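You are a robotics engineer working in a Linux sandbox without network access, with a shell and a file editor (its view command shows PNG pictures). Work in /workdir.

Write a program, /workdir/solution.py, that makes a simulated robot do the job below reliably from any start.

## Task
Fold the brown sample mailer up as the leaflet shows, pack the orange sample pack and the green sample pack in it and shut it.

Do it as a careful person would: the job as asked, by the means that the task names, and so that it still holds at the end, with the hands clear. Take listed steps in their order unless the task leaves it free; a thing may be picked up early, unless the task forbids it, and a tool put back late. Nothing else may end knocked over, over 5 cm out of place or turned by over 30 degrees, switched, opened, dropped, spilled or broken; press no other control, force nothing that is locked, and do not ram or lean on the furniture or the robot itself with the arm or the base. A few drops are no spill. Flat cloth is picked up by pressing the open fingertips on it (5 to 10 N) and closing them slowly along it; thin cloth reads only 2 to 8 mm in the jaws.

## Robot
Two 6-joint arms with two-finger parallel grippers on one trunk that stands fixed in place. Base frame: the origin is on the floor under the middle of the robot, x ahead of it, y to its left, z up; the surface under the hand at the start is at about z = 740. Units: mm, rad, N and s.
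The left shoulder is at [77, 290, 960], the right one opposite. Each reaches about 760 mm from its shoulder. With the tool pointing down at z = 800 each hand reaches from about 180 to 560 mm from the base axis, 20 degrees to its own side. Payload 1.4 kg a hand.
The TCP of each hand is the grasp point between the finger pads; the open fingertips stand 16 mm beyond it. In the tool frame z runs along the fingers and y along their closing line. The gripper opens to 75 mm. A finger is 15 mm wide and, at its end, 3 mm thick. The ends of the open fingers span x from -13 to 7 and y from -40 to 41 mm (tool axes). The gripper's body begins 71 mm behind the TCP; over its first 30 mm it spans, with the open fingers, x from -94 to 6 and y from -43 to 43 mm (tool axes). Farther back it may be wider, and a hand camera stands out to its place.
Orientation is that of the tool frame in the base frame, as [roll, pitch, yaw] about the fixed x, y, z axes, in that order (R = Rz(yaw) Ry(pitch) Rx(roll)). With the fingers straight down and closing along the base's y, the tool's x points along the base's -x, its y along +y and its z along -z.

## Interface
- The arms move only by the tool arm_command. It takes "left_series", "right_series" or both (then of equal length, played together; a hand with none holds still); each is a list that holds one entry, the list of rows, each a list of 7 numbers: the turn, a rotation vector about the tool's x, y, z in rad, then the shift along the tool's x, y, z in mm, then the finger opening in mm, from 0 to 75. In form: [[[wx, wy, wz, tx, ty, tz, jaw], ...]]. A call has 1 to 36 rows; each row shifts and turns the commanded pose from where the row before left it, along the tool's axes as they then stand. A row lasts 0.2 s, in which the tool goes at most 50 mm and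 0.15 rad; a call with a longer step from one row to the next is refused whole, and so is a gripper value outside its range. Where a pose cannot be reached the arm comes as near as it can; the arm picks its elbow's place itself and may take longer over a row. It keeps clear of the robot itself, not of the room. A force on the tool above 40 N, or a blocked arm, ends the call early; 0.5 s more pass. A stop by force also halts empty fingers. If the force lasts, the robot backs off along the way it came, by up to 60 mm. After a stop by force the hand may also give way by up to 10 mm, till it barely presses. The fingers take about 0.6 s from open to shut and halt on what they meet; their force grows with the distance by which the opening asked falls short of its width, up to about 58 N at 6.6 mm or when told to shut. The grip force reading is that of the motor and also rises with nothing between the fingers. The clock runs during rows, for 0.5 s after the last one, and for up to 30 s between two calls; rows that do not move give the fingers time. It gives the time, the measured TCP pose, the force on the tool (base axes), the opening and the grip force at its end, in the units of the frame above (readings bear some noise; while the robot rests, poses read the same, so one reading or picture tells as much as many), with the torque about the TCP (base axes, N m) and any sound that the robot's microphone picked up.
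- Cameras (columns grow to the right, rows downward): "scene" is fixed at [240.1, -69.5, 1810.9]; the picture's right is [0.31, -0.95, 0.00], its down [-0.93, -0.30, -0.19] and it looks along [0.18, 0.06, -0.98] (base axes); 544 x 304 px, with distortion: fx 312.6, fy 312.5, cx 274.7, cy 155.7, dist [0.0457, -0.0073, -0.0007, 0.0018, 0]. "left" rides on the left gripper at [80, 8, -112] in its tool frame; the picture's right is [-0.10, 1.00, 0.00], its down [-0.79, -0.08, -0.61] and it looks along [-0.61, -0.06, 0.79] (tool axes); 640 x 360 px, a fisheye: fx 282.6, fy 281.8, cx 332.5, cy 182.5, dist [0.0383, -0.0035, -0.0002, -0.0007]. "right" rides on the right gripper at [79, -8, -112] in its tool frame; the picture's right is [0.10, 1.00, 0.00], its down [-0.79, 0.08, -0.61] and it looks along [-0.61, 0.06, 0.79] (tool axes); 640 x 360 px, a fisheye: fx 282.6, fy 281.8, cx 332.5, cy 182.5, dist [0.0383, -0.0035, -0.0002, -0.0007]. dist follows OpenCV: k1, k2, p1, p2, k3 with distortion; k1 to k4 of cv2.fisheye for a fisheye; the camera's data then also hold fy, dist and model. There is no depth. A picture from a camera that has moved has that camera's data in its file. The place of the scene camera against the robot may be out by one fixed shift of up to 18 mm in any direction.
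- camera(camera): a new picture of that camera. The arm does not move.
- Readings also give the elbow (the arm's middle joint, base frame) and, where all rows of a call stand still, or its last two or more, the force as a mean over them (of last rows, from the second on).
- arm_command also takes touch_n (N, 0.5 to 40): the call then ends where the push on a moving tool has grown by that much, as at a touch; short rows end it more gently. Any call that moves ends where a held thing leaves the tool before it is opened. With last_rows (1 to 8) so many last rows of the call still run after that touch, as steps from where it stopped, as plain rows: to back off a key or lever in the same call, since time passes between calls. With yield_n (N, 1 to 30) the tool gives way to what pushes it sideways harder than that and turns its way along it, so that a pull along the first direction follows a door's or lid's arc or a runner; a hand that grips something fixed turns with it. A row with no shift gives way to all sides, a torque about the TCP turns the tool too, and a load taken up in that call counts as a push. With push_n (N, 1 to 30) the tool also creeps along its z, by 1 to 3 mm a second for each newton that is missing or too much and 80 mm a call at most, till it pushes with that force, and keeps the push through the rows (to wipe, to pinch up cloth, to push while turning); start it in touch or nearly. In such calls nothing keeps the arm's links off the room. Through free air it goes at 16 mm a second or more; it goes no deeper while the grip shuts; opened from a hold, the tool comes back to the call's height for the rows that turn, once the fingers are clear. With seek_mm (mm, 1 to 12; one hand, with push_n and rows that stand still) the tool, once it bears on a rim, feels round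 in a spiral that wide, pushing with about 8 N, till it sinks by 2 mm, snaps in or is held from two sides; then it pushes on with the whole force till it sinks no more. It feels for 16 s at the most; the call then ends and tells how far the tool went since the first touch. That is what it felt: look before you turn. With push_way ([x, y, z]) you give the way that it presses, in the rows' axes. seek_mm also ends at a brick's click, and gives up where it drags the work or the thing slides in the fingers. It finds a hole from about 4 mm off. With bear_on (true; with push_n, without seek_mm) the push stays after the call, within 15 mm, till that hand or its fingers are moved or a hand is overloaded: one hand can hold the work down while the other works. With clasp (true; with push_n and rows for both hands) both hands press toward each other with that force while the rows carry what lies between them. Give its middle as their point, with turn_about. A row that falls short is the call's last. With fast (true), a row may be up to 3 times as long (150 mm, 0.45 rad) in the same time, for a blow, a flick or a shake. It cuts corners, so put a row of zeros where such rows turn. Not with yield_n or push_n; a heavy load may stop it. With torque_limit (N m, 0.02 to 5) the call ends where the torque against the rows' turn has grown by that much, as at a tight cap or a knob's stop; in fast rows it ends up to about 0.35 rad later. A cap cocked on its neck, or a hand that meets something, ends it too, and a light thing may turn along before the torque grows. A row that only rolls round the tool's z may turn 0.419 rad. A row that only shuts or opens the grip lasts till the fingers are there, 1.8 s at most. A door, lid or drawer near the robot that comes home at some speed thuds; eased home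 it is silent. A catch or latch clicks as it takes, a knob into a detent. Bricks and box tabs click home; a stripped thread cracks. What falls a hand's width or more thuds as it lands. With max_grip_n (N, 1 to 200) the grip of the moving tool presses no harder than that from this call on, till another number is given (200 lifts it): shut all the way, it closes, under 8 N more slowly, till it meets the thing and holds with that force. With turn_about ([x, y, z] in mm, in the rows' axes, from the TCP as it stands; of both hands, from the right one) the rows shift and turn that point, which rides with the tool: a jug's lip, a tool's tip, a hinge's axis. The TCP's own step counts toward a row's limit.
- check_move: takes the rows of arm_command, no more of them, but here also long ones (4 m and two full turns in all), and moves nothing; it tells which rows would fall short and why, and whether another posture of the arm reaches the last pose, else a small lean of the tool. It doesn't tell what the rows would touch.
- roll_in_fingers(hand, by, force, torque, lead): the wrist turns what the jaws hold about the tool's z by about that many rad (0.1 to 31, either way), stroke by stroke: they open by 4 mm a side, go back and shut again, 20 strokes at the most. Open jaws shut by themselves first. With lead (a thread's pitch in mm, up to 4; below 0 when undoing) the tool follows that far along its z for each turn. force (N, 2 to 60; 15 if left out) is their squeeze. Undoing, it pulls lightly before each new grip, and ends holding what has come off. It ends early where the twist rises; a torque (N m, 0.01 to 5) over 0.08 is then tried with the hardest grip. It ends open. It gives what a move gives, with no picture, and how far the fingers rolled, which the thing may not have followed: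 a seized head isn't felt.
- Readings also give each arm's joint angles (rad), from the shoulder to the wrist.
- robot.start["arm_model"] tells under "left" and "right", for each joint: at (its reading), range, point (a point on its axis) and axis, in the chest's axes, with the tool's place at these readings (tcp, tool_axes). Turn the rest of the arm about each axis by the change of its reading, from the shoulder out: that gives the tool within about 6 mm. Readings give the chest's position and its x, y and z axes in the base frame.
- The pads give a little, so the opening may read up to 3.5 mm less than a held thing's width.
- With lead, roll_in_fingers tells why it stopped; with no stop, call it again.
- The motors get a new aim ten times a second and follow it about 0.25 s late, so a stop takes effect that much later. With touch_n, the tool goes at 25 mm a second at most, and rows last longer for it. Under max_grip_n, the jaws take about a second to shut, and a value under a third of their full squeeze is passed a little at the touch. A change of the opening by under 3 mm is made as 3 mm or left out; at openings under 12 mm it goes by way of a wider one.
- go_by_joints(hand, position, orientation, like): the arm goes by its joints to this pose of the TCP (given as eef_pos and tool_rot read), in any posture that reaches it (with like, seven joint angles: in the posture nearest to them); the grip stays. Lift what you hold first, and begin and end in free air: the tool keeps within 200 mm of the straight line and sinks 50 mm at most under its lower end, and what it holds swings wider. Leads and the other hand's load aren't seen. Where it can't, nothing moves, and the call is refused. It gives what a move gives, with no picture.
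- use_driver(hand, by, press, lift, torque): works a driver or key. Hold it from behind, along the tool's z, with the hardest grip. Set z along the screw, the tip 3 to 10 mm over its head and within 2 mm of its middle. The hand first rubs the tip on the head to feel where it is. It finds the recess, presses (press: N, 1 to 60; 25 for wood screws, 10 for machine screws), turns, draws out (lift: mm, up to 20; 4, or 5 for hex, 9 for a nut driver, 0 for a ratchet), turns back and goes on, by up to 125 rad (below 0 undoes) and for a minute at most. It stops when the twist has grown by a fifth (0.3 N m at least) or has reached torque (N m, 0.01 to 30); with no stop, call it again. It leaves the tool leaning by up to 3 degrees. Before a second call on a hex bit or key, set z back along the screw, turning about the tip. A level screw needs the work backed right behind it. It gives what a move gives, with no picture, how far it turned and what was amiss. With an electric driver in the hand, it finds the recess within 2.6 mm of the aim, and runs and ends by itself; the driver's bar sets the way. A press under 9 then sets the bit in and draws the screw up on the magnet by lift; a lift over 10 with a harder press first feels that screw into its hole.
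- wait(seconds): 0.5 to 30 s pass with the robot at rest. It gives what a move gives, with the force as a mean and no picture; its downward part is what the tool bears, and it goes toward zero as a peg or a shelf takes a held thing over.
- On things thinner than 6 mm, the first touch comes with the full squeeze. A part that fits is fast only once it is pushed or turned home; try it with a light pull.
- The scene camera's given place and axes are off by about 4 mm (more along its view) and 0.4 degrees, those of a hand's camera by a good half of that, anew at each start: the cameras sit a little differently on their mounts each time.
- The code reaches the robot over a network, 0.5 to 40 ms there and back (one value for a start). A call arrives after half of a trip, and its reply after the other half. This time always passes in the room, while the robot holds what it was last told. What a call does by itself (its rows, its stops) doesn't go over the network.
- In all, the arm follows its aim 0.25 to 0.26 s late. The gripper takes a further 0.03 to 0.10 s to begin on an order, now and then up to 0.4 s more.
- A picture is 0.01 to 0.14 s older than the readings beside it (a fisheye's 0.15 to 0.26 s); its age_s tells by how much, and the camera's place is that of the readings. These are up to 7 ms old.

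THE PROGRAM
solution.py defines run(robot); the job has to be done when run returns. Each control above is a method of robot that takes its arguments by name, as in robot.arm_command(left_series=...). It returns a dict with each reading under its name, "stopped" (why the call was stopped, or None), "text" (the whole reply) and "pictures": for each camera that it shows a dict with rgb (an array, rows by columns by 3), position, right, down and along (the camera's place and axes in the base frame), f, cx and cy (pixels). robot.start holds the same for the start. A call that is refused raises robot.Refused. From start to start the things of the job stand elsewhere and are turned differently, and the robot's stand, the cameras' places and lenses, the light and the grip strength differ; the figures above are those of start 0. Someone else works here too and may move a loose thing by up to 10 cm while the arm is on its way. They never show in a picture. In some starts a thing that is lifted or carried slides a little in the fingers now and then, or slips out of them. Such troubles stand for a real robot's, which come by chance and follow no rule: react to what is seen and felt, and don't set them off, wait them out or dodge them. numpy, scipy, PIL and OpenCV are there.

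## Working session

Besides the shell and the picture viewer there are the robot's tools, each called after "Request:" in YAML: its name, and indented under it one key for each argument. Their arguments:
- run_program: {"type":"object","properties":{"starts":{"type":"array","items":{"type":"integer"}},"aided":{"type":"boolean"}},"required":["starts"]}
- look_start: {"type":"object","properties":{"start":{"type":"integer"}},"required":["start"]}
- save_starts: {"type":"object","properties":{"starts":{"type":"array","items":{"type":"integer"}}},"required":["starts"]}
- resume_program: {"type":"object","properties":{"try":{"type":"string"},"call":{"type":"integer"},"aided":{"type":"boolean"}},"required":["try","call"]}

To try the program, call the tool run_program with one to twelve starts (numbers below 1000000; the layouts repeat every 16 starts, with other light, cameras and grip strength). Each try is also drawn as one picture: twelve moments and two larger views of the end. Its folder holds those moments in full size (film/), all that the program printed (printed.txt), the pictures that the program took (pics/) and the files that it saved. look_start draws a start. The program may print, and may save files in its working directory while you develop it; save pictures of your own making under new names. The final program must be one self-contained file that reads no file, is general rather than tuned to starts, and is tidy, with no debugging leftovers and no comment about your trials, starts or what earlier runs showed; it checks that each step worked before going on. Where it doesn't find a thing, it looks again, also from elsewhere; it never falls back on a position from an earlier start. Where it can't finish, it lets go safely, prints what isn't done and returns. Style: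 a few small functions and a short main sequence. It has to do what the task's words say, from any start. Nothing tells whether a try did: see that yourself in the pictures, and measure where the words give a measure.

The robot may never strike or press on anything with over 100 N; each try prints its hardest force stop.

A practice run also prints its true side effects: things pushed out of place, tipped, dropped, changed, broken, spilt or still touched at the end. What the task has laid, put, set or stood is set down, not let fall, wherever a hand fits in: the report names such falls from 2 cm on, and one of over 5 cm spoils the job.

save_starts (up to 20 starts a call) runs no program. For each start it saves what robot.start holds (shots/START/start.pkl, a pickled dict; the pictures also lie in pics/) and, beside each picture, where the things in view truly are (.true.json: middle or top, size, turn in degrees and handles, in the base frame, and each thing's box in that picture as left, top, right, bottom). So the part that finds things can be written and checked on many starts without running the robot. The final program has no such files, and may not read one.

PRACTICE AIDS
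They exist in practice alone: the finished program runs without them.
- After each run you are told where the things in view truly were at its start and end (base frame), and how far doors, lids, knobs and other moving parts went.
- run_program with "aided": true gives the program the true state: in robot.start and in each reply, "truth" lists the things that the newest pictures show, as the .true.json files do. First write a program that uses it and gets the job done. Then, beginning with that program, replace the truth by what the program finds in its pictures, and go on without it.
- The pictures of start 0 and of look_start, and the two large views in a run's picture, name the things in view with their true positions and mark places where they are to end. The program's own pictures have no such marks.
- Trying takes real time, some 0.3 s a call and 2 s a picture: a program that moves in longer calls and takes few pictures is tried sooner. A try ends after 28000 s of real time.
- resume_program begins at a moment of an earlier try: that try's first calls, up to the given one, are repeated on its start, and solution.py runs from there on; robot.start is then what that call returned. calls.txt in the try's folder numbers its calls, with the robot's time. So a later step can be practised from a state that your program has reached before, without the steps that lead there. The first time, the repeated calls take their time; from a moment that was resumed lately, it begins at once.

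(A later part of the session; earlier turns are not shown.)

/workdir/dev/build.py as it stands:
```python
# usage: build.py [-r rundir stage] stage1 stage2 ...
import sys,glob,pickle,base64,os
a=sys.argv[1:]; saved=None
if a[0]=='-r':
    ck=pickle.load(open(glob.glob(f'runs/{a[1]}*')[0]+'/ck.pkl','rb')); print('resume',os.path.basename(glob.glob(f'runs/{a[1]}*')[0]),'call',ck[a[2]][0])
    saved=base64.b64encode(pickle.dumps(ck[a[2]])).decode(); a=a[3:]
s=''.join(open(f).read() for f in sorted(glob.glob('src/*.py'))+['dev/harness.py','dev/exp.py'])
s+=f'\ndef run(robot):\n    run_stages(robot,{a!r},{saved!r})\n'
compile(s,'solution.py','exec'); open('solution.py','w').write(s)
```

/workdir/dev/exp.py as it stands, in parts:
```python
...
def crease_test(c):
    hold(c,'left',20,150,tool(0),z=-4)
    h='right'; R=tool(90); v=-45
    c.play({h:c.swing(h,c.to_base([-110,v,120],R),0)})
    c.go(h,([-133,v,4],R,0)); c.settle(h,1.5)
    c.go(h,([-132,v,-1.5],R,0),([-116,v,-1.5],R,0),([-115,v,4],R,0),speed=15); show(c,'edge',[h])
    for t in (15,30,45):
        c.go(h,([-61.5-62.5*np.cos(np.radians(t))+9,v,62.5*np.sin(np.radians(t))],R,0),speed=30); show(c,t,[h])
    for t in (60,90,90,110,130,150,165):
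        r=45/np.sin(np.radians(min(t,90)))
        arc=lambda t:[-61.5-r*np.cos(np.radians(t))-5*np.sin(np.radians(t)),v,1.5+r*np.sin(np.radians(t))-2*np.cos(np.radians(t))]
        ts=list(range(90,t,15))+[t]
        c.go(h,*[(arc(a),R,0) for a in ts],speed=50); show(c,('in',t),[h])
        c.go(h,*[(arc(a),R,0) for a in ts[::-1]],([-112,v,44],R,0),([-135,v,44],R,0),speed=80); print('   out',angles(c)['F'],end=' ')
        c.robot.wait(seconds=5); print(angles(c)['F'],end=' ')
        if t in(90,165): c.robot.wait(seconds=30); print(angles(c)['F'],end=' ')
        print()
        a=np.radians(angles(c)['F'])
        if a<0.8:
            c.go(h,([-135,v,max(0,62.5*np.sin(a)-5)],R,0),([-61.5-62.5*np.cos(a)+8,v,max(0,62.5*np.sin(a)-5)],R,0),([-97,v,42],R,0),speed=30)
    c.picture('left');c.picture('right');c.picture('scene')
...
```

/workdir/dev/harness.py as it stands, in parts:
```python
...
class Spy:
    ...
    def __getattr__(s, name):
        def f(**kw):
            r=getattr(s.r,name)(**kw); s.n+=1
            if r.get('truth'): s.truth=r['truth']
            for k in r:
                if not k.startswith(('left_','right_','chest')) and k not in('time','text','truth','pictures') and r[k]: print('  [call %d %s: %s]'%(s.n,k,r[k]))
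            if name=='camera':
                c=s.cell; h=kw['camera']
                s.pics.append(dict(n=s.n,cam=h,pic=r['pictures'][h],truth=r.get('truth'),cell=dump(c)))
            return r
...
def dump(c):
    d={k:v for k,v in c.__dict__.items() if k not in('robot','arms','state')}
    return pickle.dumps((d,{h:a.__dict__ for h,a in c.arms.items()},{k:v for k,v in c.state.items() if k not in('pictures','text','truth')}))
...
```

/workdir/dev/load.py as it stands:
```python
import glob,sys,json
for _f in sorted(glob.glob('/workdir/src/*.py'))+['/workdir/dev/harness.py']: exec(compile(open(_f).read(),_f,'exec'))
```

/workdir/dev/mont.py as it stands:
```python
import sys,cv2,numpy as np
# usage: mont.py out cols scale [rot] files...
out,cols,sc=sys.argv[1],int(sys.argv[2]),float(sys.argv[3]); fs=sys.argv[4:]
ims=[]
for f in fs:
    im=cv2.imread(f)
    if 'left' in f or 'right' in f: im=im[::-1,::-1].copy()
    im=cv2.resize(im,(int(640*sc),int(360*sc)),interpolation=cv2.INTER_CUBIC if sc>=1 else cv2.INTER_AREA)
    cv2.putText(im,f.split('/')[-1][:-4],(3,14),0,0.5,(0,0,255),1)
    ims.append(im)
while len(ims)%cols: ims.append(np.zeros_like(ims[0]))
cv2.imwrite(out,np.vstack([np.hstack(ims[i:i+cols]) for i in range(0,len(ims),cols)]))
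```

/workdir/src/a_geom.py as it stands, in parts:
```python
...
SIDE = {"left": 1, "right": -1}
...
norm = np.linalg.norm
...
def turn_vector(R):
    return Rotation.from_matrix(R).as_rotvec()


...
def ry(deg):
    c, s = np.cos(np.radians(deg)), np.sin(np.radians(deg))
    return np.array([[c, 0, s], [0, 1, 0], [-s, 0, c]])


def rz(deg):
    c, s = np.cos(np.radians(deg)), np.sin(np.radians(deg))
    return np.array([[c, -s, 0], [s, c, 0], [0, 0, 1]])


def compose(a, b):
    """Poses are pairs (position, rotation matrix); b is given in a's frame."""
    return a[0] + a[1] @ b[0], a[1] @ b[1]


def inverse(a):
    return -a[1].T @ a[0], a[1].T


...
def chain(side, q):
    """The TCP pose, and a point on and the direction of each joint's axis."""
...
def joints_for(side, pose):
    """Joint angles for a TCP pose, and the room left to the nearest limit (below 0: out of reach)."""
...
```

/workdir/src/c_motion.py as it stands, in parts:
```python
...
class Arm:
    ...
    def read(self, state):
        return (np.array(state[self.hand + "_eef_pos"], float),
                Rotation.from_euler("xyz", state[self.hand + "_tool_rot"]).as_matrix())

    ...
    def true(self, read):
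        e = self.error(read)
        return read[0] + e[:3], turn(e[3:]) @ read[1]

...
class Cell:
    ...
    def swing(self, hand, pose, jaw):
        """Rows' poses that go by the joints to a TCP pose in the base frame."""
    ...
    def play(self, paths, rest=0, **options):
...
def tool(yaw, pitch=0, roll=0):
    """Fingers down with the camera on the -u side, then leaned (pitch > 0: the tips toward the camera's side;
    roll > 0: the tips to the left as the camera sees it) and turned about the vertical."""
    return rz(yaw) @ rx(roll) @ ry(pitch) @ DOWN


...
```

Request:
resume_program:
  try: "010_start14"
  call: 29
  aided: true

```text
start 14: the program ran to its end; ended at 257 s after 49 calls; force stops 0; side effects: sample mailer left side is still touched; picture: runs/011_start14/film.png
truly, at the start (base frame, mm): brown sample mailer middle [376.0, -46.0, 741.0], turned -94.0 degrees; orange sample pack middle [389.0, 332.0, 749.0], turned -132.0 degrees; brown sample mailer inside top [380.0, -47.0, 743.0], turned -94.0 degrees; green sample pack middle [453.0, -280.0, 749.0], turned -113.0 degrees; brown sample mailer left front ear middle [294.0, 83.0, 741.0], turned to -0.0 degrees (shut 90.0, open 0.0); brown sample mailer front wall middle [283.0, -39.0, 741.0], turned to 0.0 degrees (shut 90.0, open 0.0); brown sample mailer left outer wall middle [386.0, 83.0, 741.0], turned to 0.0 degrees (shut 90.0, open 0.0); brown sample mailer left wall top middle [389.0, 118.0, 741.0], turned to 0.0 degrees (shut 90.0, open 0.0); brown sample mailer left inner wall middle [391.0, 152.0, 741.0], turned to 0.0 degrees (shut 90.0, open 0.0); brown sample mailer left back ear middle [477.0, 69.0, 741.0], turned to 0.0 degrees (shut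 90.0, open 0.0); brown sample mailer right inner wall middle [361.0, -245.0, 741.0], turned to 0.0 degrees (shut 90.0, open 0.0); brown sample mailer right front ear middle [275.0, -161.0, 741.0], turned to -0.0 degrees (shut 90.0, open 0.0); brown sample mailer back wall middle [469.0, -54.0, 741.0], turned to -0.0 degrees (shut 90.0, open 0.0); brown sample mailer right wall top middle [363.0, -211.0, 741.0], turned to 0.0 degrees (shut 90.0, open 0.0); brown sample mailer right outer wall middle [366.0, -176.0, 741.0], turned to 0.0 degrees (shut 90.0, open 0.0); brown sample mailer left lid wing middle [569.0, 50.0, 741.0], turned to 0.0 degrees (shut 90.0, open 0.0)
truly, at the end (base frame, mm): brown sample mailer middle [381.0, -48.0, 742.0], turned -93.0 degrees; orange sample pack middle [389.0, 332.0, 749.0], turned -132.0 degrees; brown sample mailer inside top [385.0, -49.0, 743.0], turned -93.0 degrees; green sample pack middle [453.0, -280.0, 749.0], turned -113.0 degrees; brown sample mailer left wall top middle [388.0, 116.0, 741.0], turned to 0.2 degrees (shut 90.0, open 0.0); brown sample mailer left outer wall middle [387.0, 82.0, 741.0], turned to -0.0 degrees (shut 90.0, open 0.0); brown sample mailer left inner wall middle [390.0, 151.0, 742.0], turned to -0.0 degrees (shut 90.0, open 0.0); brown sample mailer front wall middle [288.0, -44.0, 742.0], turned to 1.2 degrees (shut 90.0, open 0.0); brown sample mailer left back ear middle [478.0, 70.0, 742.0], turned to 1.0 degrees (shut 90.0, open 0.0); brown sample mailer right front ear middle [283.0, -166.0, 742.0], turned to -0.0 degrees (shut 90.0, open 0.0); brown sample mailer left front ear middle [295.0, 78.0, 743.0], turned to 0.8 degrees (shut 90.0, open 0.0); brown sample mailer right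 outer wall middle [375.0, -178.0, 742.0], turned to 0.1 degrees (shut 90.0, open 0.0); brown sample mailer right wall top middle [373.0, -213.0, 742.0], turned to -0.1 degrees (shut 90.0, open 0.0); brown sample mailer back wall middle [474.0, -53.0, 741.0], turned to 0.0 degrees (shut 90.0, open 0.0); brown sample mailer left lid wing middle [571.0, 54.0, 742.0], turned to 0.9 degrees (shut 90.0, open 0.0); brown sample mailer right inner wall middle [372.0, -247.0, 742.0], turned to -0.0 degrees (shut 90.0, open 0.0)
truly, parts that move: brown sample mailer left front ear turns from 90 (shut) to 0 (open) degrees: -0 at the start, -0 to 0.8 on the way, 0.8 at the end; brown sample mailer front wall turns from 90 (shut) to 0 (open) degrees: 0 at the start, 0 to 1.8 on the way, 1.2 at the end; brown sample mailer left outer wall turns from 90 (shut) to 0 (open) degrees: 0 at the start, 0 to 0.8 on the way, -0 at the end; brown sample mailer left wall top turns from 90 (shut) to 0 (open) degrees: 0 at the start, 0 to 0.2 on the way, 0.2 at the end; brown sample mailer left inner wall turns from 90 (shut) to 0 (open) degrees: 0 at the start, 0 to 0 on the way, -0 at the end; brown sample mailer left back ear turns from 90 (shut) to 0 (open) degrees: 0 at the start, 0 to 1 on the way, 1 at the end; brown sample mailer right inner wall turns from 90 (shut) to 0 (open) degrees: 0 at the start, -0.1 to 0 on the way, -0 at the end; brown sample mailer right front ear turns from 90 (shut) to 0 (open) degrees: -0 at the start, -0 to -0 on the way, -0 at the end
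out the tool's z of: [2.793, -0.698]]
   out 1.3 1.3 
  [call 47 right joints allow a turn about the tool's z of: [2.967, -1.222]]
  [call 48 right joints allow a turn about the tool's z of: [2.967, -1.222]]
48 ('in', 90): R[-67.5 -45.4 46.4] e[-1. -0.4 -0.1] f[-2 -2 0] g0 |box [ 4.7 -1.9 1.5] z1 t0| Lt=0 Ro=0 Rt=0 F=1 LFe=0 LBe=1 Lw=1
  [call 49 right joints allow a turn about the tool's z of: [2.793, -0.698]]
   out 1.2 1.2 1.2 
  [call 52 right joints allow a turn about the tool's z of: [2.967, -1.222]]
  [call 53 right joints allow a turn about the tool's z of: [2.967, -1.222]]
53 ('in', 90): R[-68.3 -43.2 47.4] e[-1.8 1.8 0.9] f[-3 -2 0] g0 |box [ 4.7 -1.9 1.5] z1 t0| Lt=0 Ro=0 Rt=0 F=1 LFe=0 LBe=1 Lw=0
  [call 54 right joints allow a turn about the tool's z of: [2.793, -0.698]]
   out 1.2 1.2 1.2 
  [call 57 right joints allow a turn about the tool's z of: [2.967, -1.222]]
  [call 58 right joints allow a turn about the tool's z of: [2.967, -1.222]]
58 ('in', 110): R[-52.1 -44.2 44.5] e[-1.3 0.8 0. ] f[-3 -2 1] g0 |box [ 4.7 -2.1 1.6] z1 t0| Lt=0 Ro=0 Rt=0 Ri=0 F=1 LFe=0 LBe=1 Lw=0
  [call 59 right joints allow a turn about the tool's z of: [2.793, -0.698]]
   out 1.2 1.2 
  [call 61 right joints allow a turn about the tool's z of: [2.967, -1.222]]
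  [call 62 right joints allow a turn about the tool's z of: [2.967, -1.222]]
62 ('in', 130): R[-36. -43.2 38.6] e[0.4 1.8 1.4] f[-3 -1 2] g0 |box [ 4.7 -2.1 1.6] z1 t0| Lt=0 Ro=0 Rt=0 Ri=0 F=1 LFe=0 LBe=1 RBe=0
  [call 63 right joints allow a turn about the tool's z of: [2.793, -0.698]]
   out 1.2 1.2 
  [call 65 right joints allow a turn about the tool's z of: [2.967, -1.222]]
  [call 66 right joints allow a turn about the tool's z of: [2.967, -1.222]]
66 ('in', 150): R[-25.1 -44.5 27.2] e[-0.1 0.5 1.5] f[-3 -2 2] g0 |box [ 4.7 -2.1 1.6] z1 t0| Lt=0 Ro=0 Rt=0 F=1 LFe=0 LBe=1 RBe=0
  [call 67 right joints allow a turn about the tool's z of: [2.793, -0.698]]
   out 1.2 1.2 
  [call 69 right joints allow a turn about the tool's z of: [2.967, -1.222]]
  [call 70 right joints allow a turn about the tool's z of: [2.967, -1.047]]
70 ('in', 165): R[-18.8 -43.8 17.7] e[0.6 1.2 2.6] f[-3 -2 1] g0 |box [ 4.7 -2.1 1.6] z1 t0| Lt=0 Ro=0 Rt=0 F=1 LFe=0 LBe=1 RBe=0
  [call 71 right joints allow a turn about the tool's z of: [2.793, -0.698]]
   out 1.2 1.2 1.2 
  [call 74 right joints allow a turn about the tool's z of: [2.967, -1.222]]
78 after crease_test: |box [ 4.7 -2.1 1.6] z1 t0| Lt=0 Ro=0 Rt=0 F=1 LFe=0 LBe=1 Lw=0
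```

```bash
cd /workdir && sed -i "s/k.startswith(('left_','right_','chest'))/k.startswith(('left_','right_','chest','left joints','right joints'))/" dev/harness.py && grep -v "joints allow" runs/011_start14/printed.txt | head -8; ls runs/011_start14/pics; python3 dev/mont.py v/a.png 2 1 runs/011_start14/pics/*.png
```

```text
== crease_test call 29 t 43.0
34 hold: L[ 18.7 151.3 1.3] e[-1.3 1.3 5.3] f[-3 1 12] g0 |box [-0.1 0.1 -0.2] z1 t0| Lt=0
40 edge: R[-118.5 -46.4 4.2] e[-3.5 -1.4 0.2] f[ 0 0 -4] g0 |box [ 2.7 -1.1 0.9] z2 t1| Lo=0 Lt=0 F=1 LFe=0 LBe=0 Lw=0
41 15: R[-114.4 -43.6 15.9] e[-1.6 1.4 -0.3] f[ 0 0 -2] g0 |box [ 2.9 -1.1 0.7] z1 t0| Lt=0 Rt=0 F=1 LFe=0 LBe=1 Lw=0
42 30: R[-106.5 -41.5 31.5] e[0.1 3.5 0.2] f[-1 0 -2] g0 |box [ 2.9 -1.1 0.7] z1 t0| Lt=0 Rt=0 F=1 LFe=0 LBe=1 Lw=0
43 45: R[-96.4 -41.8 45.3] e[0.3 3.2 1.1] f[ 0 0 -2] g0 |box [ 2.9 -1.1 0.7] z1 t0| Lt=0 Rt=0 F=1 LFe=0 LBe=1 Lw=0
44 ('in', 60): R[-93.4 -43.9 45.7] e[-1.5 1.1 0.2] f[-2 -1 0] g0 |box [ 2.9 -1.1 0.7] z1 t0| Lt=0 Rt=0 F=1 LFe=0 LBe=1 Lw=0
   out 1.3 1.3 
098_left.json
098_left.png
099_right.json
099_right.png
100_scene.json
100_scene.png
```

View /workdir/runs/011_start14/film.png

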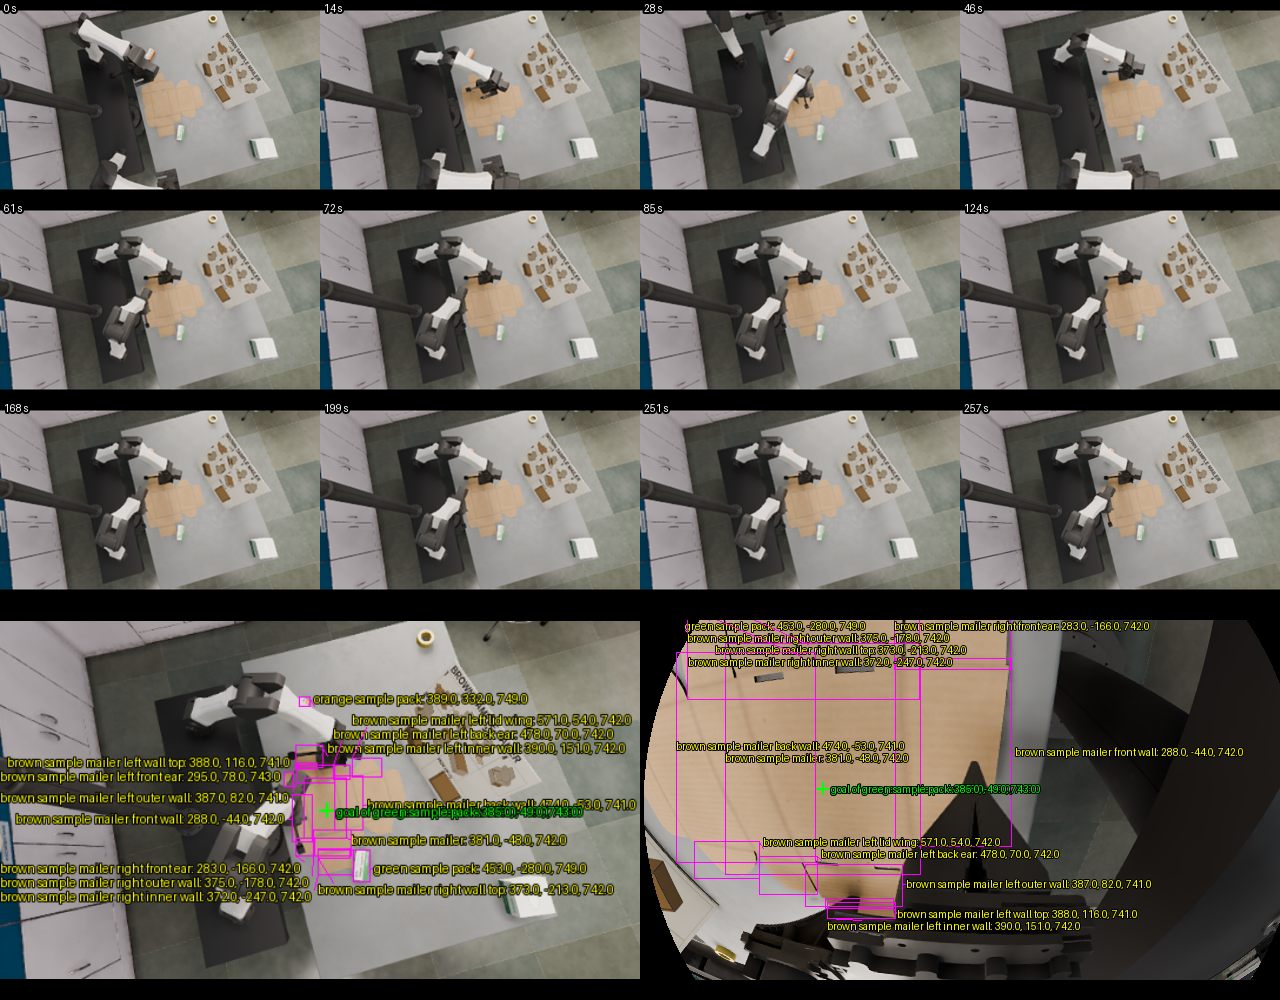

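```bash
cd /workdir && sed -i "s/hold(c,'left',20,150,tool(0),z=-4)/hold(c,'left',40,30,tool(-60,10),z=-7)/" dev/exp.py && python3 dev/build.py -r 010 begin crease_test
```

```text
resume 010_start14 call 29
```

Request:
resume_program:
  try: "010_start14"
  call: 29
  aided: true

```text
start 14: the program ran to its end; ended at 236 s after 52 calls; force stops 0; side effects: sample mailer is still touched; picture: runs/012_start14/film.png
truly, at the start (base frame, mm): brown sample mailer middle [376.0, -46.0, 741.0], turned -94.0 degrees; orange sample pack middle [389.0, 332.0, 749.0], turned -132.0 degrees; brown sample mailer inside top [380.0, -47.0, 743.0], turned -94.0 degrees; green sample pack middle [453.0, -280.0, 749.0], turned -113.0 degrees; brown sample mailer left front ear middle [294.0, 83.0, 741.0], turned to -0.0 degrees (shut 90.0, open 0.0); brown sample mailer front wall middle [283.0, -39.0, 741.0], turned to 0.0 degrees (shut 90.0, open 0.0); brown sample mailer left outer wall middle [386.0, 83.0, 741.0], turned to 0.0 degrees (shut 90.0, open 0.0); brown sample mailer left wall top middle [389.0, 118.0, 741.0], turned to 0.0 degrees (shut 90.0, open 0.0); brown sample mailer left inner wall middle [391.0, 152.0, 741.0], turned to 0.0 degrees (shut 90.0, open 0.0); brown sample mailer left back ear middle [477.0, 69.0, 741.0], turned to 0.0 degrees (shut 90.0, open 0.0); brown sample mailer right inner wall middle [361.0, -245.0, 741.0], turned to 0.0 degrees (shut 90.0, open 0.0); brown sample mailer right front ear middle [275.0, -161.0, 741.0], turned to -0.0 degrees (shut 90.0, open 0.0); brown sample mailer back wall middle [469.0, -54.0, 741.0], turned to -0.0 degrees (shut 90.0, open 0.0); brown sample mailer right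 wall top middle [363.0, -211.0, 741.0], turned to 0.0 degrees (shut 90.0, open 0.0); brown sample mailer right outer wall middle [366.0, -176.0, 741.0], turned to 0.0 degrees (shut 90.0, open 0.0); brown sample mailer left lid wing middle [569.0, 50.0, 741.0], turned to 0.0 degrees (shut 90.0, open 0.0)
truly, at the end (base frame, mm): brown sample mailer middle [375.0, -45.0, 741.0], turned -94.0 degrees; orange sample pack middle [389.0, 332.0, 749.0], turned -132.0 degrees; brown sample mailer inside top [379.0, -46.0, 743.0], turned -94.0 degrees; green sample pack middle [453.0, -280.0, 749.0], turned -113.0 degrees; brown sample mailer back wall middle [468.0, -52.0, 741.0], turned to 0.0 degrees (shut 90.0, open 0.0); brown sample mailer left outer wall middle [385.0, 84.0, 741.0], turned to 0.0 degrees (shut 90.0, open 0.0); brown sample mailer left back ear middle [476.0, 70.0, 741.0], turned to 0.0 degrees (shut 90.0, open 0.0); brown sample mailer left wall top middle [388.0, 119.0, 741.0], turned to -0.0 degrees (shut 90.0, open 0.0); brown sample mailer front wall middle [283.0, -38.0, 741.0], turned to -0.0 degrees (shut 90.0, open 0.0); brown sample mailer left front ear middle [293.0, 84.0, 741.0], turned to 0.0 degrees (shut 90.0, open 0.0); brown sample mailer left inner wall middle [390.0, 153.0, 742.0], turned to 0.0 degrees (shut 90.0, open 0.0); brown sample mailer lid middle [559.0, -59.0, 741.0], turned to -0.0 degrees (shut 90.0, open 0.0); brown sample mailer left lid wing middle [568.0, 51.0, 741.0], turned to 0.0 degrees (shut 90.0, open 0.0); brown sample mailer right outer wall middle [365.0, -175.0, 741.0], turned to 0.0 degrees (shut 90.0, open 0.0); brown sample mailer right back ear middle [457.0, -174.0, 741.0], turned to 0.0 degrees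 (shut 90.0, open 0.0); brown sample mailer right front ear middle [274.0, -160.0, 742.0], turned to -0.0 degrees (shut 90.0, open 0.0)
truly, parts that move: brown sample mailer left front ear turns from 90 (shut) to 0 (open) degrees: -0 at the start, -0 to -0 on the way, 0 at the end; brown sample mailer front wall turns from 90 (shut) to 0 (open) degrees: 0 at the start, 0 to 0 on the way, -0 at the end; brown sample mailer left outer wall turns from 90 (shut) to 0 (open) degrees: 0 at the start, 0 to 0 on the way, 0 at the end; brown sample mailer left wall top turns from 90 (shut) to 0 (open) degrees: 0 at the start, 0 to 0 on the way, -0 at the end; brown sample mailer left inner wall turns from 90 (shut) to 0 (open) degrees: 0 at the start, 0 to 0 on the way, 0 at the end; brown sample mailer left back ear turns from 90 (shut) to 0 (open) degrees: 0 at the start, 0 to 0 on the way, 0 at the end; brown sample mailer right inner wall turns from 90 (shut) to 0 (open) degrees: 0 at the start, 0 to 0 on the way, -0 at the end; brown sample mailer right front ear turns from 90 (shut) to 0 (open) degrees: -0 at the start, -0 to -0 on the way, -0 at the end
f[3 1 1] g0 |box [-0.3 0.6 -0.2] z0 t0| 
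   out 0.0 -0.0 -0.0 
  [call 55 right hand out of reach, approached as far as the arm can: row 10 (row 10: the arm would meet the other arm; short by 4.0 mm and 0.0 rad)]
  [call 56 right hand out of reach, approached as far as the arm can: row 1 (row 1: the arm would meet the other arm; short by 8.0 mm and 0.0 rad)]
56 ('in', 90): R[-124.1 -101.1 93.3] e[-57.6 -56.1 46.8] f[-3 -1 -1] g0 |box [-0.3 0.6 -0.2] z0 t0| 
  [call 57 right hand out of reach, approached as far as the arm can: row 4 (row 4: the arm would meet the other arm; short by 5.0 mm and 0.0 rad)]
   out -0.0 -0.0 -0.0 
  [call 61 right hand out of reach, approached as far as the arm can: row 1 (row 1: the arm would meet the other arm; short by 4.0 mm and 0.0 rad)]
61 ('in', 110): R[-122.6 -100. 89.5] e[-71.8 -55. 45.1] f[ 1 2 -2] g0 |box [-0.3 0.6 -0.2] z0 t0| 
  [call 62 right hand out of reach, approached as far as the arm can: row 5 (row 5: the arm would meet the other arm; short by 7.0 mm and 0.0 rad)]
   out -0.0 -0.0 
  [call 65 right hand out of reach, approached as far as the arm can: row 2 (row 2: the arm would meet the other arm; short by 7.0 mm and 0.0 rad)]
65 ('in', 130): R[-118.5 -102.4 90.2] e[-82.1 -57.4 53. ] f[-1 1 -1] g0 |box [-0.3 1.1 -0.2] z0 t0| 
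  [call 66 right hand out of reach, approached as far as the arm can: row 5 (row 5: the arm would meet the other arm; short by 3.0 mm and 0.0 rad)]
   out -0.0 -0.0 
  [call 69 right hand out of reach, approached as far as the arm can: row 2 (row 2: the arm would meet the other arm; short by 7.0 mm and 0.0 rad)]
69 ('in', 150): R[-116.5 -105.2 100.8] e[-91.5 -60.2 75.1] f[-4 -1 0] g0 |box [-0.3 1.1 -0.2] z0 t0| 
  [call 70 right hand out of reach, approached as far as the arm can: row 6 (row 6: the arm would meet the other arm; short by 11.0 mm and 0.0 rad)]
   out -0.0 -0.0 
  [call 73 right hand out of reach, approached as far as the arm can: row 4 (row 4: the arm would meet the other arm; short by 4.0 mm and 0.0 rad)]
73 ('in', 165): R[-103.1 -115.4 122.8] e[-83.8 -70.4 107.7] f[-3 -2 -1] g0 |box [-0.3 1.1 -0.2] z0 t0| 
  [call 74 right hand out of reach, approached as far as the arm can: row 8 (row 8: the arm would meet the other arm; short by 4.0 mm and 0.0 rad)]
   out -0.0 -0.0 -0.0 
  [call 77 right hand out of reach, approached as far as the arm can: row 1 (row 1: the arm would meet the other arm; short by 7.0 mm and 0.0 rad)]
81 after crease_test: |box [-0.6 1.1 -0.2] z0 t0|
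```

```bash
cd /workdir && cat >> dev/exp.py <<'EOF'
def rand_R(rng,side,p,maxtilt=75):
    for _ in range(200):
        az=rng.uniform(0,360); t=maxtilt*rng.uniform(0,1)
        R=rz(az)@ry(t)@rz(-az)@tool(rng.uniform(-180,180))
        if joints_for(side,(p,R))[1]>5: return R
def via(c,h,pose,n=6):
    arm=c.arms[h]; q0=joints_for(arm.side,arm.told)[0]; q1=joints_for(arm.side,pose)[0]
    return [chain(arm.side,q0+(q1-q0)*i/n)[0] for i in range(1,n+1)]
def goto_read(c,h,pose,jaw):
    arm=c.arms[h]; c.play({h:c.swing(h,arm.true(pose),jaw)},rest=2)
def probe(c,h,poses,jaw=0):
    arm=c.arms[h]; cur=arm.told; rows=[]
    for p in poses:
        sh,R=compose(inverse(cur),p); rows.append([float(x) for x in (*turn_vector(R),*sh,jaw)]); cur=p
    return c.robot.check_move(**{h+'_series':[rows]})
def collide_map(c,nl=24,nr=30,nb=200,seed=1):
    import time
    rng=np.random.default_rng(seed); out=[]; t0=time.time()
    while len(out)<nb:
        h='right' if len(out)%2 else 'left'; s=SIDE[h]
        p0=np.array([rng.uniform(330,400),s*rng.uniform(-100,450),rng.uniform(750,900)]); R=rand_R(rng,s,p0,50)
        if R is None: continue
        p1=p0-[300,0,0]
        while joints_for(s,(p1,R))[1]<2: p1=p1+[5,0,0]
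        r=probe(c,h,via(c,h,(p0,R))+[(p1,R)],75)
        out.append(dict(kind='body',h=h,p0=p0,p1=p1,R=R,text=r['text'],jaw=75))
    print('body',time.time()-t0)
    for i in range(nl):
        while True:
            pl=np.array([rng.uniform(300,480),rng.uniform(-50,150),rng.uniform(860,900)]); Rl=rand_R(rng,1,pl)
            if Rl is not None and 'short' not in probe(c,'left',via(c,'left',(pl,Rl)))['text']: break
        jl=75*(i%2); jr=75*((i//2)%2)
        goto_read(c,'left',(pl,Rl),jl); c.play({'right':[(c.arms['right'].aim,jr)]},rest=3)
        k=0
        while k<nr:
            p1=pl+rng.normal(0,30,3)-Rl[:,2]*rng.uniform(0,60); d=rng.normal(0,1,3)*[1,1,0.3]+[0,-0.8,0]; p0=p1+d/norm(d)*rng.uniform(180,280)
            R=rand_R(rng,-1,p1)
            if R is None or joints_for(-1,(p0,R))[1]<3 or p0[0]<230:
                k+=0.02; continue
            r=probe(c,'right',via(c,'right',(p0,R))+[(p1,R)],jr); k+=1
            out.append(dict(kind='arm',h='right',p0=p0,p1=p1,R=R,text=r['text'],jaw=jr,other=c.arms['left'].read(c.state),told=c.arms['left'].told,ojaw=jl,oq=c.state['left_joint angles']))
        pickle.dump(out,open('col.pkl','wb'))
    print('arm',time.time()-t0)
EOF
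python3 dev/build.py -r 010 begin collide_map
```

```text
resume 010_start14 call 29
```

Request:
resume_program:
  try: "010_start14"
  call: 29

```text
start 14: the program ran to its end; ended at 187 s after 994 calls; force stops 0; side effects: none; picture: runs/013_start14/film.png
truly, at the start (base frame, mm): brown sample mailer middle [376.0, -46.0, 741.0], turned -94.0 degrees; orange sample pack middle [389.0, 332.0, 749.0], turned -132.0 degrees; brown sample mailer inside top [380.0, -47.0, 743.0], turned -94.0 degrees; green sample pack middle [453.0, -280.0, 749.0], turned -113.0 degrees; brown sample mailer left front ear middle [294.0, 83.0, 741.0], turned to -0.0 degrees (shut 90.0, open 0.0); brown sample mailer front wall middle [283.0, -39.0, 741.0], turned to 0.0 degrees (shut 90.0, open 0.0); brown sample mailer left outer wall middle [386.0, 83.0, 741.0], turned to 0.0 degrees (shut 90.0, open 0.0); brown sample mailer left wall top middle [389.0, 118.0, 741.0], turned to 0.0 degrees (shut 90.0, open 0.0); brown sample mailer left inner wall middle [391.0, 152.0, 741.0], turned to 0.0 degrees (shut 90.0, open 0.0); brown sample mailer left back ear middle [477.0, 69.0, 741.0], turned to 0.0 degrees (shut 90.0, open 0.0); brown sample mailer right inner wall middle [361.0, -245.0, 741.0], turned to 0.0 degrees (shut 90.0, open 0.0); brown sample mailer right front ear middle [275.0, -161.0, 741.0], turned to -0.0 degrees (shut 90.0, open 0.0); brown sample mailer back wall middle [469.0, -54.0, 741.0], turned to -0.0 degrees (shut 90.0, open 0.0); brown sample mailer right wall top middle [363.0, -211.0, 741.0], turned to 0.0 degrees (shut 90.0, open 0.0); brown sample mailer right outer wall middle [366.0, -176.0, 741.0], turned to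 0.0 degrees (shut 90.0, open 0.0); brown sample mailer left lid wing middle [569.0, 50.0, 741.0], turned to 0.0 degrees (shut 90.0, open 0.0)
truly, at the end (base frame, mm): brown sample mailer middle [376.0, -46.0, 741.0], turned -94.0 degrees; orange sample pack middle [389.0, 332.0, 749.0], turned -132.0 degrees; brown sample mailer inside top [380.0, -47.0, 743.0], turned -94.0 degrees; green sample pack middle [453.0, -280.0, 749.0], turned -113.0 degrees; brown sample mailer front wall middle [283.0, -39.0, 741.0], turned to 0.0 degrees (shut 90.0, open 0.0); brown sample mailer left front ear middle [294.0, 83.0, 741.0], turned to -0.0 degrees (shut 90.0, open 0.0); brown sample mailer left outer wall middle [386.0, 83.0, 741.0], turned to 0.0 degrees (shut 90.0, open 0.0); brown sample mailer left wall top middle [389.0, 118.0, 741.0], turned to 0.0 degrees (shut 90.0, open 0.0); brown sample mailer right front ear middle [275.0, -161.0, 741.0], turned to -0.0 degrees (shut 90.0, open 0.0); brown sample mailer back wall middle [469.0, -54.0, 741.0], turned to -0.0 degrees (shut 90.0, open 0.0); brown sample mailer left inner wall middle [391.0, 152.0, 741.0], turned to 0.0 degrees (shut 90.0, open 0.0); brown sample mailer right outer wall middle [366.0, -176.0, 741.0], turned to 0.0 degrees (shut 90.0, open 0.0); brown sample mailer left back ear middle [477.0, 69.0, 741.0], turned to 0.0 degrees (shut 90.0, open 0.0); brown sample mailer right wall top middle [363.0, -211.0, 741.0], turned to 0.0 degrees (shut 90.0, open 0.0); brown sample mailer right back ear middle [458.0, -175.0, 741.0], turned to 0.0 degrees (shut 90.0, open 0.0); brown sample mailer right inner wall middle [361.0, -245.0, 741.0], turned to 0.0 degrees (shut 90.0, open 0.0)
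truly, parts that move: brown sample mailer left front ear turns from 90 (shut) to 0 (open) degrees: -0 at the start, -0 to -0 on the way, -0 at the end; brown sample mailer front wall turns from 90 (shut) to 0 (open) degrees: 0 at the start, 0 to 0 on the way, 0 at the end; brown sample mailer left outer wall turns from 90 (shut) to 0 (open) degrees: 0 at the start, 0 to 0 on the way, 0 at the end; brown sample mailer left wall top turns from 90 (shut) to 0 (open) degrees: 0 at the start, 0 to 0 on the way, 0 at the end; brown sample mailer left inner wall turns from 90 (shut) to 0 (open) degrees: 0 at the start, 0 to 0 on the way, 0 at the end; brown sample mailer left back ear turns from 90 (shut) to 0 (open) degrees: 0 at the start, 0 to 0 on the way, 0 at the end; brown sample mailer right inner wall turns from 90 (shut) to 0 (open) degrees: 0 at the start, 0 to 0 on the way, 0 at the end; brown sample mailer right front ear turns from 90 (shut) to 0 (open) degrees: -0 at the start, -0 to -0 on the way, -0 at the end
ther arm; short by 215.0 mm and 0.0 rad; no clear posture reaches the last pose from here; it does with the tool turned by [-0.227, 0.471, -0.052] rad about the base axes)]
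  [call 1013 right hand would fall short: row 6, 7 (row 6: the arm would meet the other arm; short by 23.0 mm and 0.209 rad; no clear posture reaches the last pose from here; it does with the tool turned by [-0.349, 0.349, 0.175] rad about the base axes)]
  [call 1014 right hand would fall short: row 5, 6, 7 (row 5: the arm would meet the other arm; short by 20.0 mm and 0.262 rad; no clear posture reaches the last pose from here; it does with the tool turned by [0.209, 0.454, -0.122] rad about the base axes)]
  [call 1015 right hand would fall short: row 7 (row 7: the arm would meet the other arm; short by 70.0 mm and 0.0 rad; no clear posture reaches the last pose from here; it does with the tool turned by [0.0, 0.192, 0.489] rad about the base axes)]
  [call 1016 right hand would fall short: row 7 (row 7: the arm would meet the other arm; short by 143.0 mm and 0.0 rad; no clear posture reaches the last pose from here)]
  [call 1017 right hand would fall short: row 7 (row 7: the arm would meet the other arm; short by 180.0 mm and 0.0 rad; no clear posture reaches the last pose from here)]
  [call 1018 right hand would fall short: row 7 (row 7: the arm would meet the other arm; short by 8.0 mm and 0.0 rad; no clear posture reaches the last pose from here; it does with the tool turned by [0.122, 0.175, 0.14] rad about the base axes)]
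  [call 1019 right hand would fall short: row 7 (row 7: the arm would meet the other arm; short by 181.0 mm and 0.0 rad; no clear posture reaches the last pose from here; it does with the tool turned by [0.087, 0.489, -0.175] rad about the base axes)]
  [call 1020 right hand would fall short: row 7 (row 7: the arm would meet the other arm; short by 93.0 mm and 0.0 rad; no clear posture reaches the last pose from here; it does with the tool turned by [-0.105, 0.244, 0.0] rad about the base axes)]
  [call 1021 right hand would fall short: row 7 (row 7: the arm would meet the other arm; short by 86.0 mm and 0.0 rad; no clear posture reaches the last pose from here; it does with the tool turned by [-0.175, 0.436, 0.227] rad about the base axes)]
  [call 1022 right hand would fall short: row 7 (row 7: the arm would meet the other arm; short by 129.0 mm and 0.0 rad; no clear posture reaches the last pose from here)]
arm 155.14306831359863
1023 after collide_map:
```

```bash
cd /workdir && cat > dev/c1.py <<'EOF'
exec(open('/workdir/dev/load.py').read())
import re,collections
D=pickle.load(open('runs/013_start14/col.pkl','rb'))
cnt=collections.Counter()
for d in D:
    m=re.search(r'\(row (\d+): ([^;]*); short by ([\d.]+) mm and ([\d.]+)',d['text'])
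    d['m']=m.groups() if m else None
    cnt[(d['kind'],m.group(1),m.group(2)) if m else (d['kind'],d['text'][:60])]+=1
for k,v in sorted(cnt.items()): print(k,v)
S=[]
for d in D:
    if d['m'] and d['m'][0]=='7' and 'meet' in d['m'][1]:
        u=d['p0']-d['p1']; d['L']=norm(u); u/=norm(u); d['u']=u; d['p']=d['p1']+u*float(d['m'][2]); S.append(d)
pickle.dump(S,open('dev/colS.pkl','wb'))
print([round((d['L']-float(d['m'][2])),0) for d in S if d['kind']=='body'][:60])
for d in [d for d in S if d['kind']=='body'][:25]:
    R=d['R']; q=joints_for(SIDE[d['h']],(d['p'],R))[0]; _,pts,_=chain(SIDE[d['h']],q)
    print(d['h'][0],d['p'],'cam',d['p']+R@[80,0,-112],'body',d['p']+R@[-44,0,-85],'wrist',pts[4])
EOF
python3 dev/c1.py
```

```text
('arm', '3', 'the arm would meet the other arm') 6
('arm', '4', 'the arm would meet the other arm') 20
('arm', '5', 'the arm would meet the other arm') 35
('arm', '5', "the arm would meet the robot's body") 2
('arm', '6', 'the arm would meet the other arm') 45
('arm', '6', "the arm would meet the robot's body") 11
('arm', '7', 'the arm would meet the other arm') 401
('arm', '7', "the arm would meet the robot's body") 4
('arm', 'every row is in reach') 195
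('body', '7', 'joint 3 at its end (1 is at the shoulder)') 1
('body', '7', "the arm would meet the robot's body") 179
('body', 'every row is in reach') 20
[np.float64(178.0), np.float64(190.0), np.float64(148.0), np.float64(196.0), np.float64(163.0), np.float64(185.0), np.float64(183.0), np.float64(129.0), np.float64(172.0), np.float64(197.0), np.float64(133.0), np.float64(173.0), np.float64(138.0), np.float64(139.0), np.float64(182.0), np.float64(226.0), np.float64(190.0), np.float64(105.0), np.float64(58.0), np.float64(110.0), np.float64(144.0), np.float64(126.0), np.float64(64.0), np.float64(41.0), np.float64(186.0), np.float64(144.0), np.float64(151.0), np.float64(94.0), np.float64(160.0), np.float64(129.0), np.float64(144.0), np.float64(138.0), np.float64(90.0), np.float64(200.0), np.float64(193.0), np.float64(68.0), np.float64(184.0), np.float64(139.0), np.float64(197.0), np.float64(53.0), np.float64(93.0), np.float64(164.0), np.float64(156.0), np.float64(105.0), np.float64(177.0), np.float64(227.0), np.float64(144.0), np.float64(153.0), np.float64(201.0), np.float64(69.0), np.float64(180.0), np.float64(87.0), np.float64(156.0), np.float64(62.0), np.float64(120.0), np.float64(158.0), np.float64(222.0), np.float64(110.0), np.float64(178.0), np.float64(220.0)]
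l [187.8 422.8 771.6] cam [148.2 449.4 900.7] body [247.  395.6 841.8] wrist [267.7 388.7 920.1]
r [ 197.9 -125.1  832.4] cam [120.3 -75.7 934.8] body [ 224.3 -147.3  921.7] wrist [ 215.2 -144.5 1002.5]
l [196.2  44.3 862.6] cam [128.2 -12.9 967.7] body [218.9  74.2 950.6] wrist [ 210.8   73.4 1031.5]
r [ 188.4 -237.2  887.6] cam [ 210.2 -318.6  996.4] body [ 148.8 -210.5  970.6] wrist [ 133.6 -220.6 1049.8]
l [202.7 181.  863. ] cam [225.5 182.1 998.7] body [247.6 257.4 899. ] wrist [279.5 300.1 960.4]
r [200.1  -5.4 870.4] cam [252.1 -61.  985. ] body [175.2  34.9 953.5] wrist [ 177.3   40.3 1034.6]
l [207.3 382.1 820.8] cam [158.4 319.3 933.1] body [234.  417.5 905.6] wrist [233.9 418.  986.9]
r [ 251.4 -359.6  792.3] cam [ 293.6 -366.9  923.1] body [ 245.  -279.7  844.7] wrist [ 254.3 -237.7  913.7]
l [225.5 -17.2 822.3] cam [246.  113.1 861.5] body [216.7   2.2 915.7] wrist [218.1  52.7 979.3]
r [191.2  65.5 873.8] cam [121.2  97.6 987.9] body [221.5  26.6 955.9] wrist [ 216.9   14.9 1036.2]
l [197.4  44.4 813.2] cam [186.6 136.4 915. ] body [263.9  41.3 882. ] wrist [297.4  67.6 951.2]
r [ 207.8 -259.6  814.7] cam [ 228.  -180.3  925.3] body [ 227.5 -304.   897.2] wrist [ 244.6 -304.4  976.6]
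l [197.1  41.8 864.5] cam [136.   85.8 979.7] body [225.5   2.  946.8] wrist [ 222.5   -6.6 1027.6]
l [216.6 146.6 805.2] cam [214.5 237.  908.9] body [237.6 113.3 892.4] wrist [248.7 122.5 972.4]
l [201.8 189.1 772.4] cam [219.2 257.  890.8] body [241.4 140.8 844.9] wrist [268.6 134.7 921.2]
r [163.3  31.5 860. ] cam [ 47.  -16.4 916. ] body [168.4  -1.2 949.8] wrist [ 135.7  -33.9 1016.7]
l [161.6 117.6 891.1] cam [ 199.4  143.7 1020.9] body [174.5 209.3 915.2] wrist [193.1 268.2 968.1]
r [ 250.2 -252.8  807.1] cam [ 269.9 -223.4  940.1] body [ 238.7 -324.3  869.8] wrist [ 238.4 -354.9  945.1]
r [ 297.4 -318.4  754. ] cam [ 188.4 -296.6  835.1] body [ 313.2 -315.1  848.3] wrist [ 288.7 -306.6  925.4]
l [228.9  22.4 834.3] cam [114.3  17.1 910.2] body [220.9  85.8 905.5] wrist [181.4 119.4 968.2]
l [191.3 429.6 831. ] cam [136.9 333.  912.6] body [230.9 418.1 917.4] wrist [236.3 382.3 990.1]
r [206.4  -2.7 851.2] cam [268.3 -33.4 970.2] body [154.    5.4 930.9] wrist [ 143.9    0.6 1011.5]
l [276.8 180.7 771.6] cam [324.2 212.2 896.9] body [243.6 129.  845. ] wrist [239.7 110.  924. ]
r [292.2   3.8 778.8] cam [322.3 -28.5 909.1] body [220.9   8.7 842.5] wrist [190.6   1.5 917.5]
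l [210.8 338.1 850.7] cam [182.3 402.4 969.1] body [199.7 283.4 928.5] wrist [ 184.8  272.7 1007.7]
```

```bash
cd /workdir && cat > dev/c2.py <<'EOF'
exec(open('/workdir/dev/load.py').read())
S=pickle.load(open('dev/colS.pkl','rb'))
B=[d for d in S if 'body' in d['m'][1]]; A=[d for d in S if 'other' in d['m'][1]]
P=np.array([d['p'] for d in B]); R=np.array([d['R'] for d in B])
def boxd(X,b):
    dx=X[...,0]-b[0]; dz=np.maximum(X[...,2]-b[2],b[1]-X[...,2])
    return np.hypot(np.maximum(dx,0),np.maximum(dz,0))+np.minimum(np.maximum(dx,dz),0)
rng=np.random.default_rng(0)
for K in (1,2,3,4,6):
    best=None
    for it in range(25):
        x0=np.r_[130,rng.uniform(700,820),890,np.c_[rng.normal([-30,0,-60],[40,20,50],(K,3)),rng.uniform(40,90,K)].ravel()]
        def f(x):
            s=x[3:].reshape(K,4); X=P[:,None]+np.einsum('nij,kj->nki',R,s[:,:3])
            return (boxd(X,x[:3])-s[:,3]).min(1)
        r=least_squares(f,x0,loss='soft_l1',f_scale=2,max_nfev=60)
        if best is None or r.cost<best.cost: best=r
    print(K,best.cost,np.percentile(abs(best.fun),[50,90,100]),best.x[:3]); print(best.x[3:].reshape(K,4))
EOF
python3 dev/c2.py
```

```text
1 4082.293940024889 [ 8.9 26.5 79.1] [129.9 698.8 842. ]
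[[-31.8  -1.2 -62.7 107.3]]
2 2728.311155842781 [ 6.8 17.9 72.9] [159. 638. 848.]
[[ -37.5   -1.   -47.7   76.9]
 [  69.6    5.  -126.6   36.3]]
3 1751.8263531139005 [ 4.6 12.  70.8] [209.3 763.1 880.6]
[[ -13.7   -1.6   11.5   -6.1]
 [  68.6    1.8 -118.   -10.6]
 [ -42.6   -0.9  -65.1   25.1]]
4 1654.6217177396486 [ 3.5 12.2 68.2] [197.5 778.  873.4]
[[ -38.     2.   -65.2   34.4]
 [ -79.1  -46.2  -57.5  -11.6]
 [ -11.7   -1.4    7.4    5.2]
 [  73.4    1.1 -119.8   -3. ]]
6 1246.310410144081 [ 2.1 11.  46.9] [175.6 804.3 858.8]
[[ -12.    -2.2   -3.4   30.2]
 [ -76.   -43.   -59.4   13.7]
 [ -25.2   26.4  -56.8   32.1]
 [  72.6    2.4 -124.9   17.5]
 [ -69.4   41.1  -68.4   19.7]
 [  -3.8  -46.7  -52.1    6.1]]
```

```bash
cd /workdir && cat > dev/c3.py <<'EOF'
exec(open('/workdir/dev/load.py').read())
S=pickle.load(open('dev/colS.pkl','rb'))
A=[d for d in S if 'other' in d['m'][1]]
def geo(side,pose):
    q=joints_for(side,pose)[0]; _,pts,_=chain(side,q); return pts
PR=np.array([d['p'] for d in A]); RR=np.array([d['R'] for d in A]); JR=np.array([geo(-1,(d['p'],d['R'])) for d in A])
PL=np.array([d['other'][0] for d in A]); RL=np.array([d['other'][1] for d in A]); JL=np.array([geo(1,d['other']) for d in A])
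jr=np.array([d['jaw'] for d in A]); jl=np.array([d['ojaw'] for d in A])
dist=norm(PR-PL,axis=1); o=np.argsort(dist)
for i in o[:12]: print(dist[i].round(), 'angle between',np.degrees(np.arccos(RR[i][:,2]@RL[i][:,2])).round(),jl[i],jr[i], 'R in L',RL[i].T@(PR[i]-PL[i]))
rng=np.random.default_rng(0)
def spheres(P,R,J,s,x):
    X=P[:,None]+np.einsum('nij,kj->nki',R,s[:,:3])
    return np.concatenate([X,J[:,3:5],((J[:,2]+J[:,3]*2)/3)[:,None]],1), np.r_[s[:,3],x[:3]]
for K in (1,2,3,4,6,8):
    best=None
    for it in range(12):
        x0=np.r_[50,50,50,np.c_[rng.normal([-30,0,-70],[45,20,50],(K,3)),rng.uniform(30,60,K)].ravel()]
        if K>1: x0[3:7]=[75,0,-120,45]; x0[7:11]=[-40,0,-70,80]
        def f(x):
            s=x[3:].reshape(K,4); a,r=spheres(PR,RR,JR,s,x); b,_=spheres(PL,RL,JL,s,x)
            return (norm(a[:,:,None]-b[:,None],axis=3)-r[:,None]-r).min((1,2))
        r=least_squares(f,x0,loss='soft_l1',f_scale=2,max_nfev=50)
        if best is None or r.cost<best.cost: best=r
    print(K,best.cost,np.percentile(abs(best.fun),[50,90,100]),best.x[:3]); print(best.x[3:].reshape(K,4))
EOF
python3 dev/c3.py
```

```text
10.0 angle between 51.0 75 75 R in L [ 5.5 -8.  -1.7]
13.0 angle between 75.0 0 75 R in L [ 4.  -9.6 -7.3]
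14.0 angle between 50.0 75 0 R in L [-4.7  9.5 -8.7]
14.0 angle between 51.0 75 75 R in L [-8.2  6.3  9.1]
15.0 angle between 73.0 0 0 R in L [ 4.2 14.1 -1.6]
16.0 angle between 53.0 75 75 R in L [14.1 -3.1 -6.4]
20.0 angle between 42.0 0 75 R in L [ 12.    0.5 -16.6]
21.0 angle between 33.0 0 0 R in L [ 18.  -10.5   2.2]
21.0 angle between 58.0 75 75 R in L [-19.3  -7.2   4.2]
22.0 angle between 55.0 75 75 R in L [  9.2 -18.5   7.9]
23.0 angle between 49.0 75 75 R in L [  3.4 -22.3  -4.6]
27.0 angle between 48.0 75 0 R in L [ 1.8 -9.5 25.6]
1 11498.77797675867 [ 11.   37.1 100.9] [-7.6 69.5 78.4]
[[-19.8  23.3  -4.6  24.6]]
2 8722.101471603928 [ 9.6 25.8 80. ] [-11.3  67.8  67.6]
[[ 42.1   7.1 -53.2  22.8]
 [-53.1   4.7 -26.8  19.3]]
3 7609.730612827312 [ 8.5 23.6 59.5] [30.9 67.7 56.8]
[[  44.5    4.7  -50.1   22.4]
 [-160.4  152.7  -40.2   11.3]
 [ -49.5    5.3  -29.6   18. ]]
4 7375.335959497069 [ 7.1 23.7 84.6] [ 8.5 65.4 61.1]
[[ 49.3   7.8 -42.1  19.9]
 [-62.2 -37.6 -64.2  12. ]
 [-45.5   3.5 -24.4  15.2]
 [-27.5  49.2 -50.8   8.7]]
6 5643.623739985829 [ 6.3 18.7 54. ] [23.5 45.1 54.8]
[[  65.4   -9.8 -102.2   23. ]
 [ -78.4   32.5  -74.2   15.9]
 [ -83.5  -44.2  -65.8   16.9]
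 [   0.4   54.2  -49.9   16.6]
 [ -21.4  -45.3  -35.9   14.6]
 [ -85.8   80.7 -163.8   12. ]]
8 4785.324630256131 [ 5.4 15.8 54.7] [51.5 34.3 25.7]
[[  81.7  -11.5  -96.1   23.7]
 [ -75.   -58.2  -43.6   12.3]
 [-121.7   12.8 -127.3   15. ]
 [ -74.2   33.8  -30.7    7.7]
 [ -66.1   72.7 -112.5   17. ]
 [-119.4   43.8   54.2   17.7]
 [  12.2   32.   -62.3   16.4]
 [ -37.8  -73.1  -92.2   22.9]]
```

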